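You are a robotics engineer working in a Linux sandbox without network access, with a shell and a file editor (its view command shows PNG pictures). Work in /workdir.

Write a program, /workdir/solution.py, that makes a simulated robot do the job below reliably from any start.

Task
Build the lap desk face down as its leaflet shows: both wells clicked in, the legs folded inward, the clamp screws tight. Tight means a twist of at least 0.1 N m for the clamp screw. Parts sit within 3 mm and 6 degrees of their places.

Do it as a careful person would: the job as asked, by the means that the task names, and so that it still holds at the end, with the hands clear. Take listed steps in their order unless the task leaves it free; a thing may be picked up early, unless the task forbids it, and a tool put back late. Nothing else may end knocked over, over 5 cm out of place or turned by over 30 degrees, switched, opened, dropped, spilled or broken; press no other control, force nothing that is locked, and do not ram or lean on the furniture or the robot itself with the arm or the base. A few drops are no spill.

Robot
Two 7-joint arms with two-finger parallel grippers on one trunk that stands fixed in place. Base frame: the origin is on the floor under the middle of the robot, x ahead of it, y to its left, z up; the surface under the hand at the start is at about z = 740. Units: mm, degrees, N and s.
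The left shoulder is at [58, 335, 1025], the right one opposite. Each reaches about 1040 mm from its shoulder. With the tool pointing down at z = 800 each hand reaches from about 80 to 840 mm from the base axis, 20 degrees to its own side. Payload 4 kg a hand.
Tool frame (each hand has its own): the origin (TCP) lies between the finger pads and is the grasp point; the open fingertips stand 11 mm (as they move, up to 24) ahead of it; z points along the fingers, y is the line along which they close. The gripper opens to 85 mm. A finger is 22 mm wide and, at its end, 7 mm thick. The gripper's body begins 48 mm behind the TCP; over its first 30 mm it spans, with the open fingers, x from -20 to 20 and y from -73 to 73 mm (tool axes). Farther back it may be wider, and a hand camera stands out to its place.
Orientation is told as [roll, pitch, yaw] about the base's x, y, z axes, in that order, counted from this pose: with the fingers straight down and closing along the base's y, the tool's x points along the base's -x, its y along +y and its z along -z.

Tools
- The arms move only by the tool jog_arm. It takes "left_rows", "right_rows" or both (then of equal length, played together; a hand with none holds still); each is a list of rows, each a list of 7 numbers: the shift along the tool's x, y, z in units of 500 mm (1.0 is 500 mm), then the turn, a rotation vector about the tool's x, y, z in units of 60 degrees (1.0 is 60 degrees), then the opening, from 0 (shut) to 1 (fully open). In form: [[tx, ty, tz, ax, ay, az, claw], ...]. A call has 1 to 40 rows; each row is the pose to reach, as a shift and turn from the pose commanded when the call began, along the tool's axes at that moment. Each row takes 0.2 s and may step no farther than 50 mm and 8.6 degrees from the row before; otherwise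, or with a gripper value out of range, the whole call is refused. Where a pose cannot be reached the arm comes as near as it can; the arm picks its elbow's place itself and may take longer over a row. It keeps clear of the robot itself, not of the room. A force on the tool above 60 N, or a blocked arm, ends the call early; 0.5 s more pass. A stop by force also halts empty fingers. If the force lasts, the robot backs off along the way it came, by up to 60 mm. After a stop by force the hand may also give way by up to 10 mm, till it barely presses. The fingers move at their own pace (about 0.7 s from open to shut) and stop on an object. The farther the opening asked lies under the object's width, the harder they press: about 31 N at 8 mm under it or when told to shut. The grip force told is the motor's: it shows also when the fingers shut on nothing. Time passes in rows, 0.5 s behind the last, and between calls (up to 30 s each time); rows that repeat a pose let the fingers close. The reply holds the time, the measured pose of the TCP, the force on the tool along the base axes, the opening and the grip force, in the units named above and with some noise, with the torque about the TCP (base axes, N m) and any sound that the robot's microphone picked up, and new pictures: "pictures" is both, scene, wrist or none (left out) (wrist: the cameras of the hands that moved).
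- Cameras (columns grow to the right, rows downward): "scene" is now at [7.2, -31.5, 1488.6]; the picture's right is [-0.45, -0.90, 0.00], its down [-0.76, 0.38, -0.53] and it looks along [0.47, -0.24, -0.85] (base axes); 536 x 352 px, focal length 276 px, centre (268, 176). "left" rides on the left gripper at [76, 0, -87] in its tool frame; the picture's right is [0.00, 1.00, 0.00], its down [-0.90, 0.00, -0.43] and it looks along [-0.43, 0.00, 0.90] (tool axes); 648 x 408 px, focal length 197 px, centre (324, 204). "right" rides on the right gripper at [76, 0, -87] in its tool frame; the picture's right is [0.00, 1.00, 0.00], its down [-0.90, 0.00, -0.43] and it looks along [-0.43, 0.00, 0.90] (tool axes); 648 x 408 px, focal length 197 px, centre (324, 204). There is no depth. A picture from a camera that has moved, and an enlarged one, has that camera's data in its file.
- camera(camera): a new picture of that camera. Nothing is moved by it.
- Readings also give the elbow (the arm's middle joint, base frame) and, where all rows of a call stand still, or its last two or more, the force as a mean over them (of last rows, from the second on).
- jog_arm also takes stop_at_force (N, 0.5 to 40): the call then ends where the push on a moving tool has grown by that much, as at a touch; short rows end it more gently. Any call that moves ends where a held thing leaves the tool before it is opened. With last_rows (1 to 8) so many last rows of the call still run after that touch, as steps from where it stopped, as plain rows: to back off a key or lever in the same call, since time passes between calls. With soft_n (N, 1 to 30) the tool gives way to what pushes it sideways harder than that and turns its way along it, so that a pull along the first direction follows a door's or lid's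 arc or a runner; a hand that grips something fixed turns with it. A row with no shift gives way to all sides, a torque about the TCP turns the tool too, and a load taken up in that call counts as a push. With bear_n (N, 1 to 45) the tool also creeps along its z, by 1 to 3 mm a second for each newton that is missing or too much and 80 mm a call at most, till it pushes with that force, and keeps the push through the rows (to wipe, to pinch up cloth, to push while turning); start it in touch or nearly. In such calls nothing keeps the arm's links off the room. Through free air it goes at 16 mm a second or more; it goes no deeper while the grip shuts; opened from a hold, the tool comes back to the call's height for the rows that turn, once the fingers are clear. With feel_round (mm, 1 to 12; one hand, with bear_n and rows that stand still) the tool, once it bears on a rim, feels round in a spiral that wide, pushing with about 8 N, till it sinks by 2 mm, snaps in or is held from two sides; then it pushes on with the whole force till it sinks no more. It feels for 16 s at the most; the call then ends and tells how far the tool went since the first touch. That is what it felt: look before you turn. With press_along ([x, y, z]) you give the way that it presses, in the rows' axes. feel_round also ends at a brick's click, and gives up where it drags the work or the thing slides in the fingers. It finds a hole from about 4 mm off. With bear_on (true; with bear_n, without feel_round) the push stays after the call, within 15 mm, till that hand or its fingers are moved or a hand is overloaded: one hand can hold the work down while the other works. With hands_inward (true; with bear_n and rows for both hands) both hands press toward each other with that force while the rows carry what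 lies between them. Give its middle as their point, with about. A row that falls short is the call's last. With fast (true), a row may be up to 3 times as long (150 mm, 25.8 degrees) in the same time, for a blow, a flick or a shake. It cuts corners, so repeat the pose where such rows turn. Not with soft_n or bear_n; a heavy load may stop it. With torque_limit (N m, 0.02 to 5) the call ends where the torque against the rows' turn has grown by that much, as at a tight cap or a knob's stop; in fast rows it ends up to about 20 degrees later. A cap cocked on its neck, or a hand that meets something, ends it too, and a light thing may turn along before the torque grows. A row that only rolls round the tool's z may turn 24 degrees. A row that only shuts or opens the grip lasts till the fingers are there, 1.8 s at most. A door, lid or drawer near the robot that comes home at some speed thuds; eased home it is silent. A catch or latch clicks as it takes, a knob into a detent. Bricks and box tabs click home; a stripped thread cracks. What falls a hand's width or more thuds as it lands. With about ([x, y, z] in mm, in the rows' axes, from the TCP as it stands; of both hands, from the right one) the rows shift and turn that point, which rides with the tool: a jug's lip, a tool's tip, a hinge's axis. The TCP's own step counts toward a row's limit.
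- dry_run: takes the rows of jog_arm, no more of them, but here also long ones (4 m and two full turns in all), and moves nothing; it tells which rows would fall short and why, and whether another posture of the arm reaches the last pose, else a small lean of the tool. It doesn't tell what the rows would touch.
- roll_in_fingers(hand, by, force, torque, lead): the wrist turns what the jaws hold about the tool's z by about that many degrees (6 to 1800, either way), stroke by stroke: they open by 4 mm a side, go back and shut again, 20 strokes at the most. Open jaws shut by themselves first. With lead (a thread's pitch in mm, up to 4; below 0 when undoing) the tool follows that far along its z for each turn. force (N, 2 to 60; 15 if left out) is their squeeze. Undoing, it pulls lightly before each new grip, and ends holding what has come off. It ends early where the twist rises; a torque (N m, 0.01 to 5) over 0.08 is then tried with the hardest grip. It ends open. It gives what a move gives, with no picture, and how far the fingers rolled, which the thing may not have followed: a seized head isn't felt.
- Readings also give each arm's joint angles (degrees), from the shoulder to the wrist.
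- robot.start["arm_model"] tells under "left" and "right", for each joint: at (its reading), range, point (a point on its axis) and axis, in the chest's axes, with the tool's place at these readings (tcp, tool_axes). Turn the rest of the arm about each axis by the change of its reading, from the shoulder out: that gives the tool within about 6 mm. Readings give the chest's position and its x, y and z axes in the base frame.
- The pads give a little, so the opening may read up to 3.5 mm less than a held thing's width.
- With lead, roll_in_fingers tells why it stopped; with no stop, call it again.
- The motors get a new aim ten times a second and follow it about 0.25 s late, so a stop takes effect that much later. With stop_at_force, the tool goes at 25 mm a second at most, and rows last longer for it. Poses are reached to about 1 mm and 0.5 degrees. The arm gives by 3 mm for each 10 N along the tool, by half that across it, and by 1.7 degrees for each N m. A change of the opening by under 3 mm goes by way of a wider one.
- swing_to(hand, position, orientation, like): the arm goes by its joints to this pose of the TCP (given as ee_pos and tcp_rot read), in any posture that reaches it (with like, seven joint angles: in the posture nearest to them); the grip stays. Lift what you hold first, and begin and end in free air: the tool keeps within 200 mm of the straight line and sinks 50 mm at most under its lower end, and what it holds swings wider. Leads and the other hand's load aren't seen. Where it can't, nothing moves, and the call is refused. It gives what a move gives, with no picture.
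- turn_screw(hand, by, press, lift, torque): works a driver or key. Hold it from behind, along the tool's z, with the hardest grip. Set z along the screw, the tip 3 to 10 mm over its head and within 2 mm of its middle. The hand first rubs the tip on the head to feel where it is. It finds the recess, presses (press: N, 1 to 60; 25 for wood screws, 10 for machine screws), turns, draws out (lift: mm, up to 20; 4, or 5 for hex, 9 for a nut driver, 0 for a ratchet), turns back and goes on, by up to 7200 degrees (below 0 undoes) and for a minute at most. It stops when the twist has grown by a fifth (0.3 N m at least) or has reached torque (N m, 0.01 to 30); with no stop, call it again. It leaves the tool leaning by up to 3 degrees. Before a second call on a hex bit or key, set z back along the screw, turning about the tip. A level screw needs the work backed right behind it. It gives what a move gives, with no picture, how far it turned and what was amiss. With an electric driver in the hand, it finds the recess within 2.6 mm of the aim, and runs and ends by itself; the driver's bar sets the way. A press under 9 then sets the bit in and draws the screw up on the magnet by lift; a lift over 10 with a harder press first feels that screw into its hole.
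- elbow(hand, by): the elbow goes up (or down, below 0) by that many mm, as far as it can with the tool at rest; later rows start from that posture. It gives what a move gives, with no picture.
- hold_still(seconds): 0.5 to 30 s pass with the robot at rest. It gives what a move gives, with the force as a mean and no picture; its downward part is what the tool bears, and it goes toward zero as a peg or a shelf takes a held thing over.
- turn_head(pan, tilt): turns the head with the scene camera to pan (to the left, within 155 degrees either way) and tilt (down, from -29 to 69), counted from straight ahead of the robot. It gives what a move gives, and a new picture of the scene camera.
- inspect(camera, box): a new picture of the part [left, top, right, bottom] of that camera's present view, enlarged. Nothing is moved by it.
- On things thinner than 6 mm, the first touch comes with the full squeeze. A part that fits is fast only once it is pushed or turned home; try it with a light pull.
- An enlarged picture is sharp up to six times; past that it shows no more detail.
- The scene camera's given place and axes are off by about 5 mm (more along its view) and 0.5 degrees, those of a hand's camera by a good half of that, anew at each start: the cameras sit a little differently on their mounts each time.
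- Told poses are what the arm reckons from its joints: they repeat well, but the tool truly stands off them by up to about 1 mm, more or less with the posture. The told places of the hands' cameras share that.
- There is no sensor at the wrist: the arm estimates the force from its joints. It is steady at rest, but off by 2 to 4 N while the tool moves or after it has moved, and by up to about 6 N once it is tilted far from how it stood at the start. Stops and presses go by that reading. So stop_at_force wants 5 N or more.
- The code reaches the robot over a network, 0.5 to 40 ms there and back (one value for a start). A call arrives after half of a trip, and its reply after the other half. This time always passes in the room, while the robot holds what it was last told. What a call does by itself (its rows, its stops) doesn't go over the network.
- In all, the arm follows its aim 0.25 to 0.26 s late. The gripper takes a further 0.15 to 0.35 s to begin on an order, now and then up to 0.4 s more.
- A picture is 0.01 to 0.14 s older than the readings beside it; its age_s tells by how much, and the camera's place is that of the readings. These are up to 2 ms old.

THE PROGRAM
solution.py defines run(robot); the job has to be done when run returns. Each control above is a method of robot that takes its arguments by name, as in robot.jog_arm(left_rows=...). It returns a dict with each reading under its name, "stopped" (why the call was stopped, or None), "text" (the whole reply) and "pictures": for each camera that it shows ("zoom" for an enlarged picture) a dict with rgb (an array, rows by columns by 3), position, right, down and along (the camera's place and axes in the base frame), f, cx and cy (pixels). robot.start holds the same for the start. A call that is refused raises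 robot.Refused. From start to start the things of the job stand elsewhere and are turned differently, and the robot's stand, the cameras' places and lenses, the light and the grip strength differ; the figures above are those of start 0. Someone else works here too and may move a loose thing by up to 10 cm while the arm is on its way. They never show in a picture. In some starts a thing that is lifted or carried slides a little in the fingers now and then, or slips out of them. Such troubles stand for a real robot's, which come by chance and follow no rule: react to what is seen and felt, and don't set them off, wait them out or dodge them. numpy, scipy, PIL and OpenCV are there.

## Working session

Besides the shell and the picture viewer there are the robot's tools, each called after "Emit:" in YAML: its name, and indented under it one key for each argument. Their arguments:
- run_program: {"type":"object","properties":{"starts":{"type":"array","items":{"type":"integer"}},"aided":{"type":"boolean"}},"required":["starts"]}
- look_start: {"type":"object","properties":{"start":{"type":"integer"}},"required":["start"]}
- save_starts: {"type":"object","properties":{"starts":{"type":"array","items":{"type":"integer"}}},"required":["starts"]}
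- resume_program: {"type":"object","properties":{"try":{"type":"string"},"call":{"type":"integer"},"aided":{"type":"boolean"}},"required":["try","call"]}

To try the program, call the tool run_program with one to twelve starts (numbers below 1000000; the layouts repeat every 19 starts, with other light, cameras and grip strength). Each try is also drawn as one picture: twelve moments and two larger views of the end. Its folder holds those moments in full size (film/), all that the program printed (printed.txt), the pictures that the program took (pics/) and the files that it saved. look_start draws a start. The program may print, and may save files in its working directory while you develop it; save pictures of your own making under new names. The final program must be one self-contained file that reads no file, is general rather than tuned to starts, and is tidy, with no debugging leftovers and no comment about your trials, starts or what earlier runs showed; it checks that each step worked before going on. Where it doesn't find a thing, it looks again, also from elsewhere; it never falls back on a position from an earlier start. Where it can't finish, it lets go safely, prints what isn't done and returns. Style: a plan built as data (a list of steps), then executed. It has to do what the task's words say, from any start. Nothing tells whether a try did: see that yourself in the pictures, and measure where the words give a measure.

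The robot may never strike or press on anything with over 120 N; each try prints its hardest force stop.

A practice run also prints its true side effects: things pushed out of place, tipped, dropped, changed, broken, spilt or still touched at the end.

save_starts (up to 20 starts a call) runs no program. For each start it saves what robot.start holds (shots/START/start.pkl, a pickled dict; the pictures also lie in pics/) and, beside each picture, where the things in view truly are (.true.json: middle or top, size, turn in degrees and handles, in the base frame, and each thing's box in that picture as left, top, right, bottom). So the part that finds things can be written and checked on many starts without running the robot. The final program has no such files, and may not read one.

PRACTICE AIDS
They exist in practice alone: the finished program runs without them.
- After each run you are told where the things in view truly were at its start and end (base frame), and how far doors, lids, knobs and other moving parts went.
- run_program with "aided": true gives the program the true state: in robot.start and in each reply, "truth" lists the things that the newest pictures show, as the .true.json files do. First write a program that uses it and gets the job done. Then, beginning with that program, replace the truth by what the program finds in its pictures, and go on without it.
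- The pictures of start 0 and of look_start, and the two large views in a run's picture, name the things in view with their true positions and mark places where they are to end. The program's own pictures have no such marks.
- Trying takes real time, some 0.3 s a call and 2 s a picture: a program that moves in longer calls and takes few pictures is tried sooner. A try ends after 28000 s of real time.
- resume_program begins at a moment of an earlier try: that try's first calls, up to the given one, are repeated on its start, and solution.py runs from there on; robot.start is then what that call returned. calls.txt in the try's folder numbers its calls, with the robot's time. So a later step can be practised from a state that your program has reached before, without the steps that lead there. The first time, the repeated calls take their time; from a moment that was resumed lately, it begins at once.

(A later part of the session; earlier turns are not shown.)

View /workdir/v/ends.png

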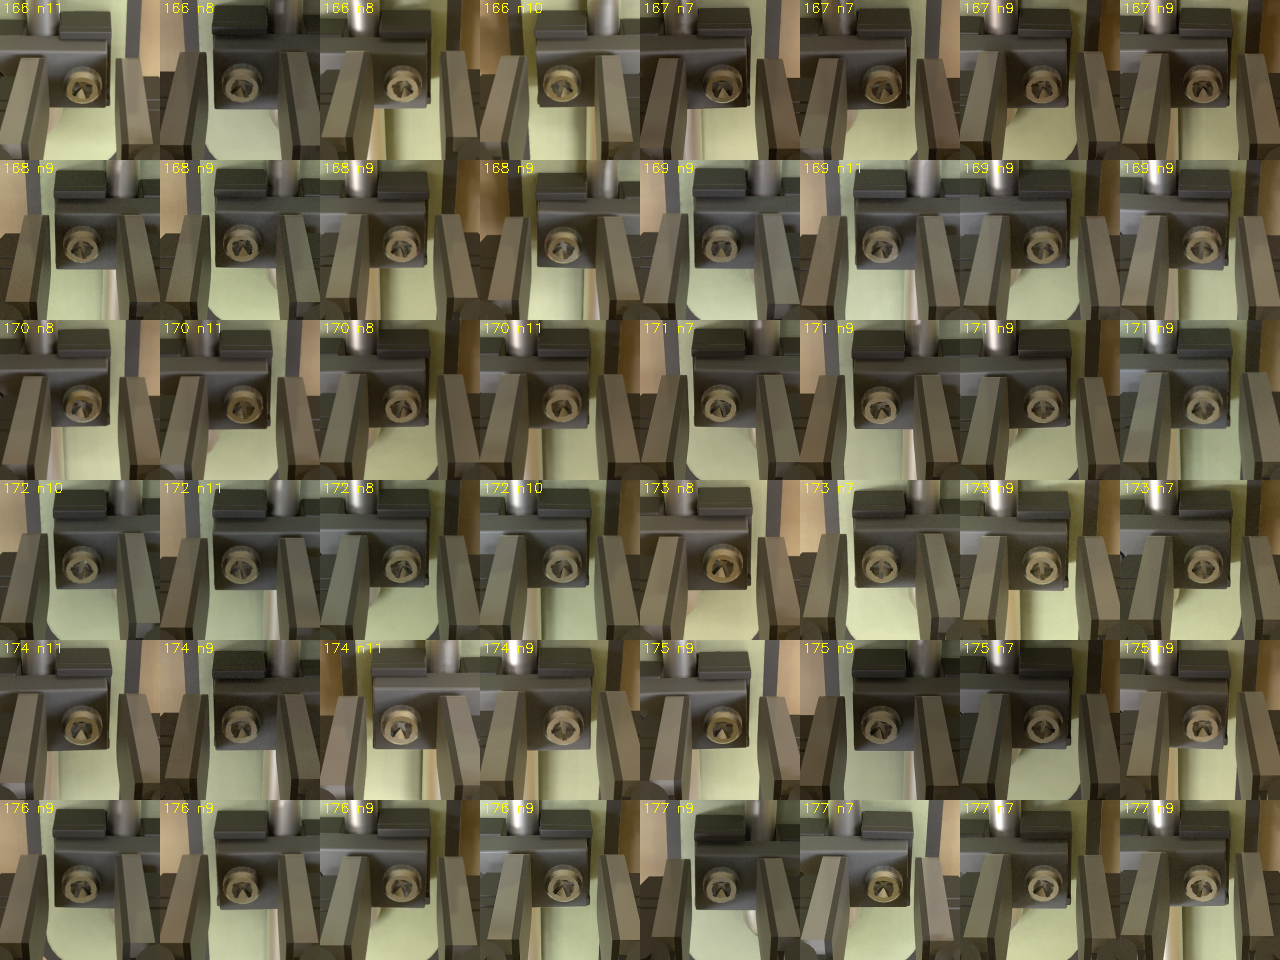

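View /workdir/v/retryA.png

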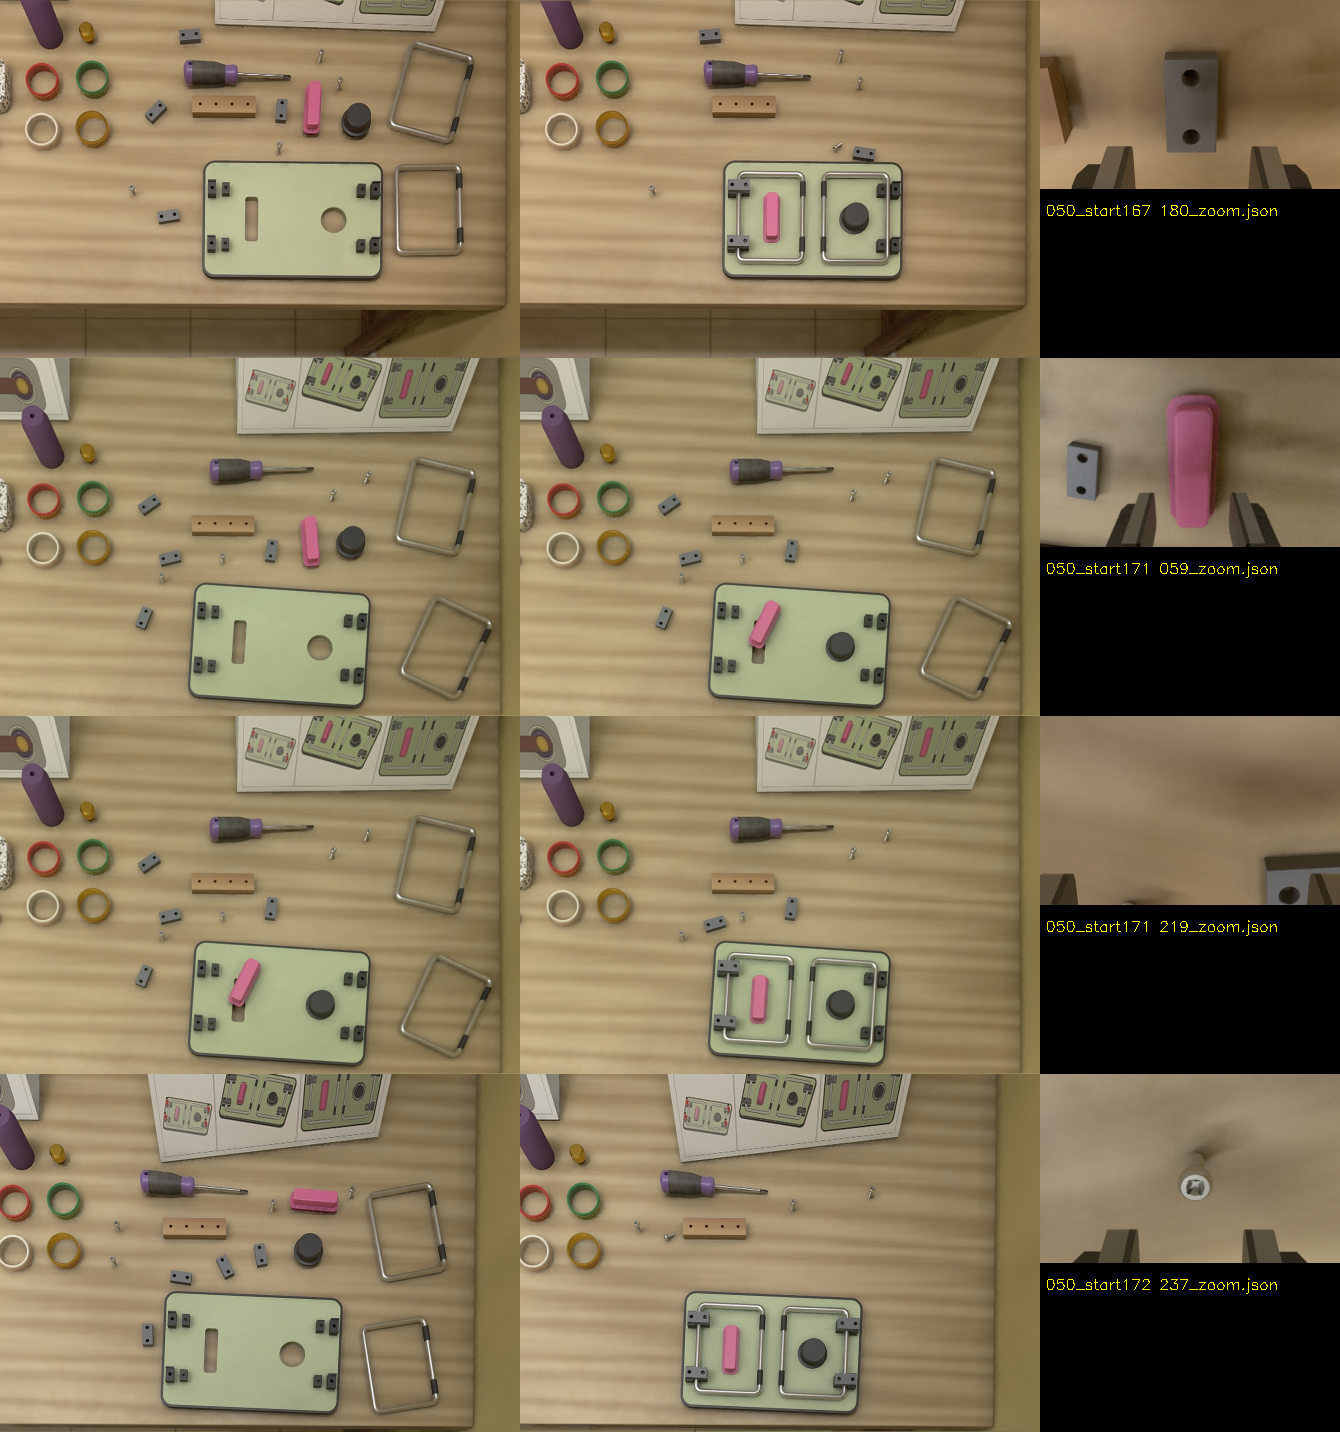

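View /workdir/v/retry.png

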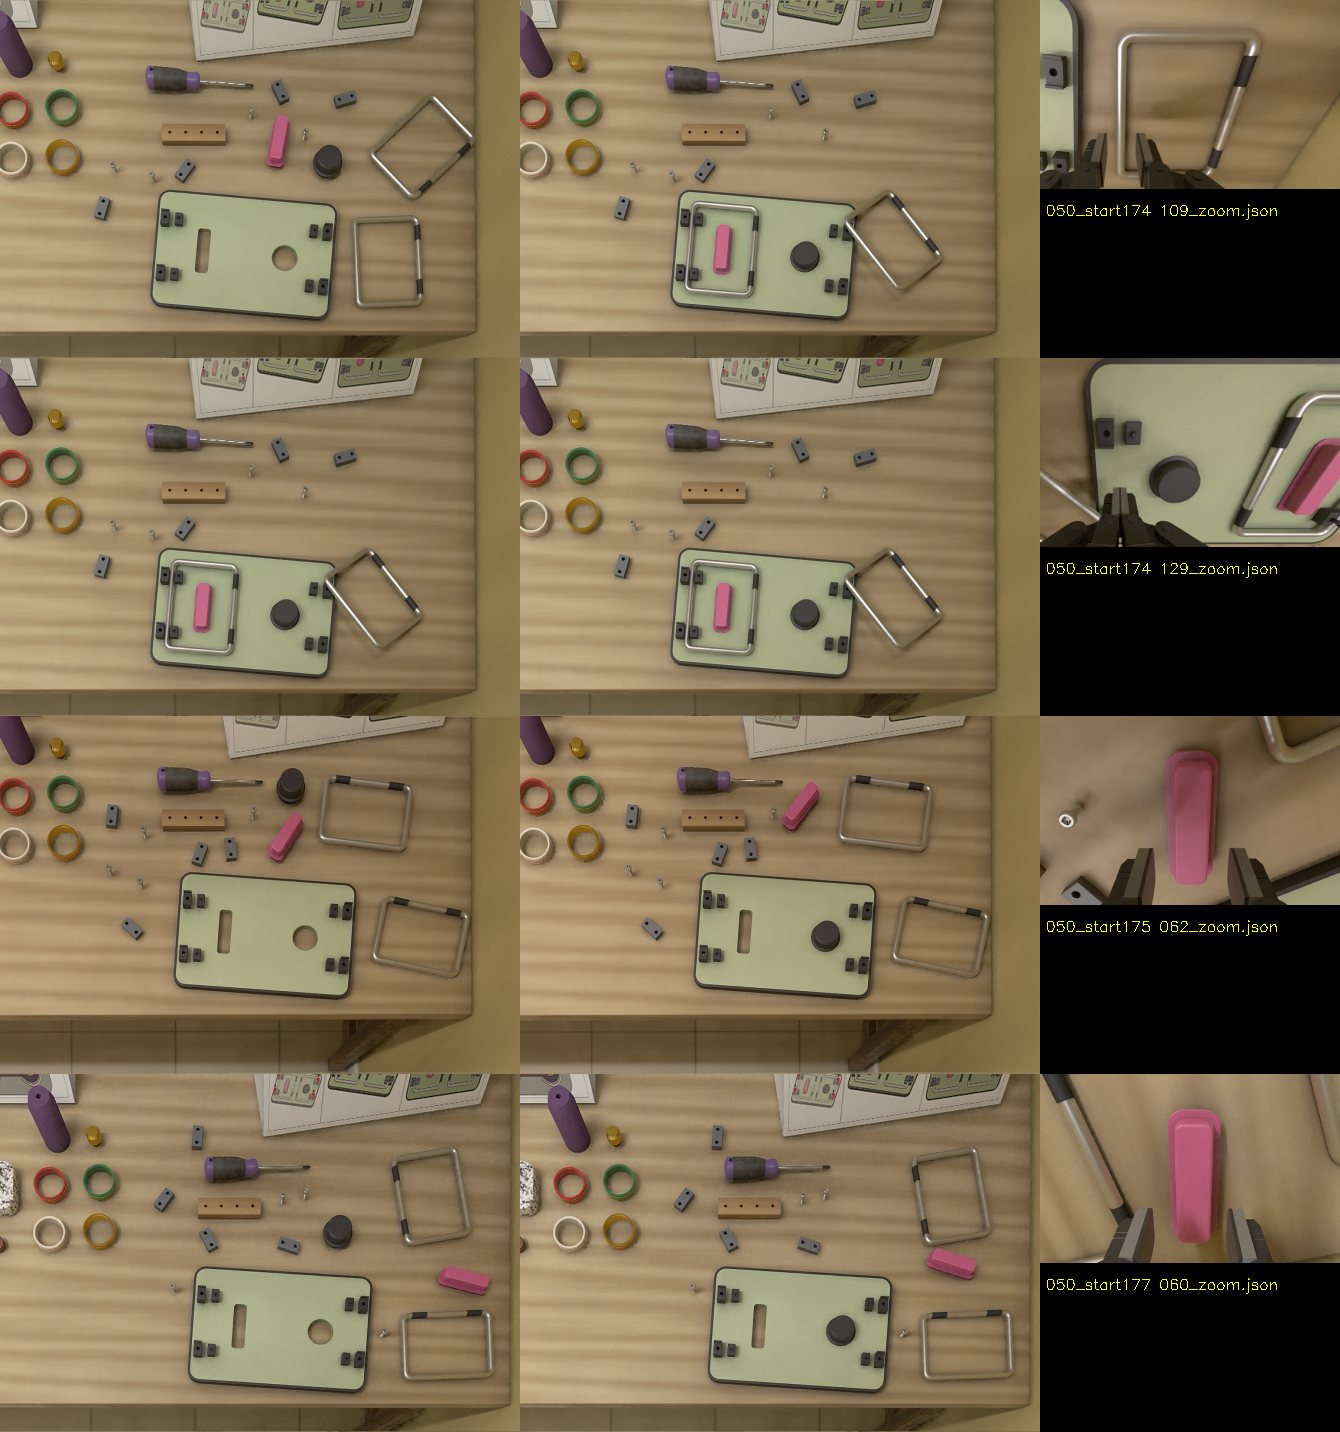

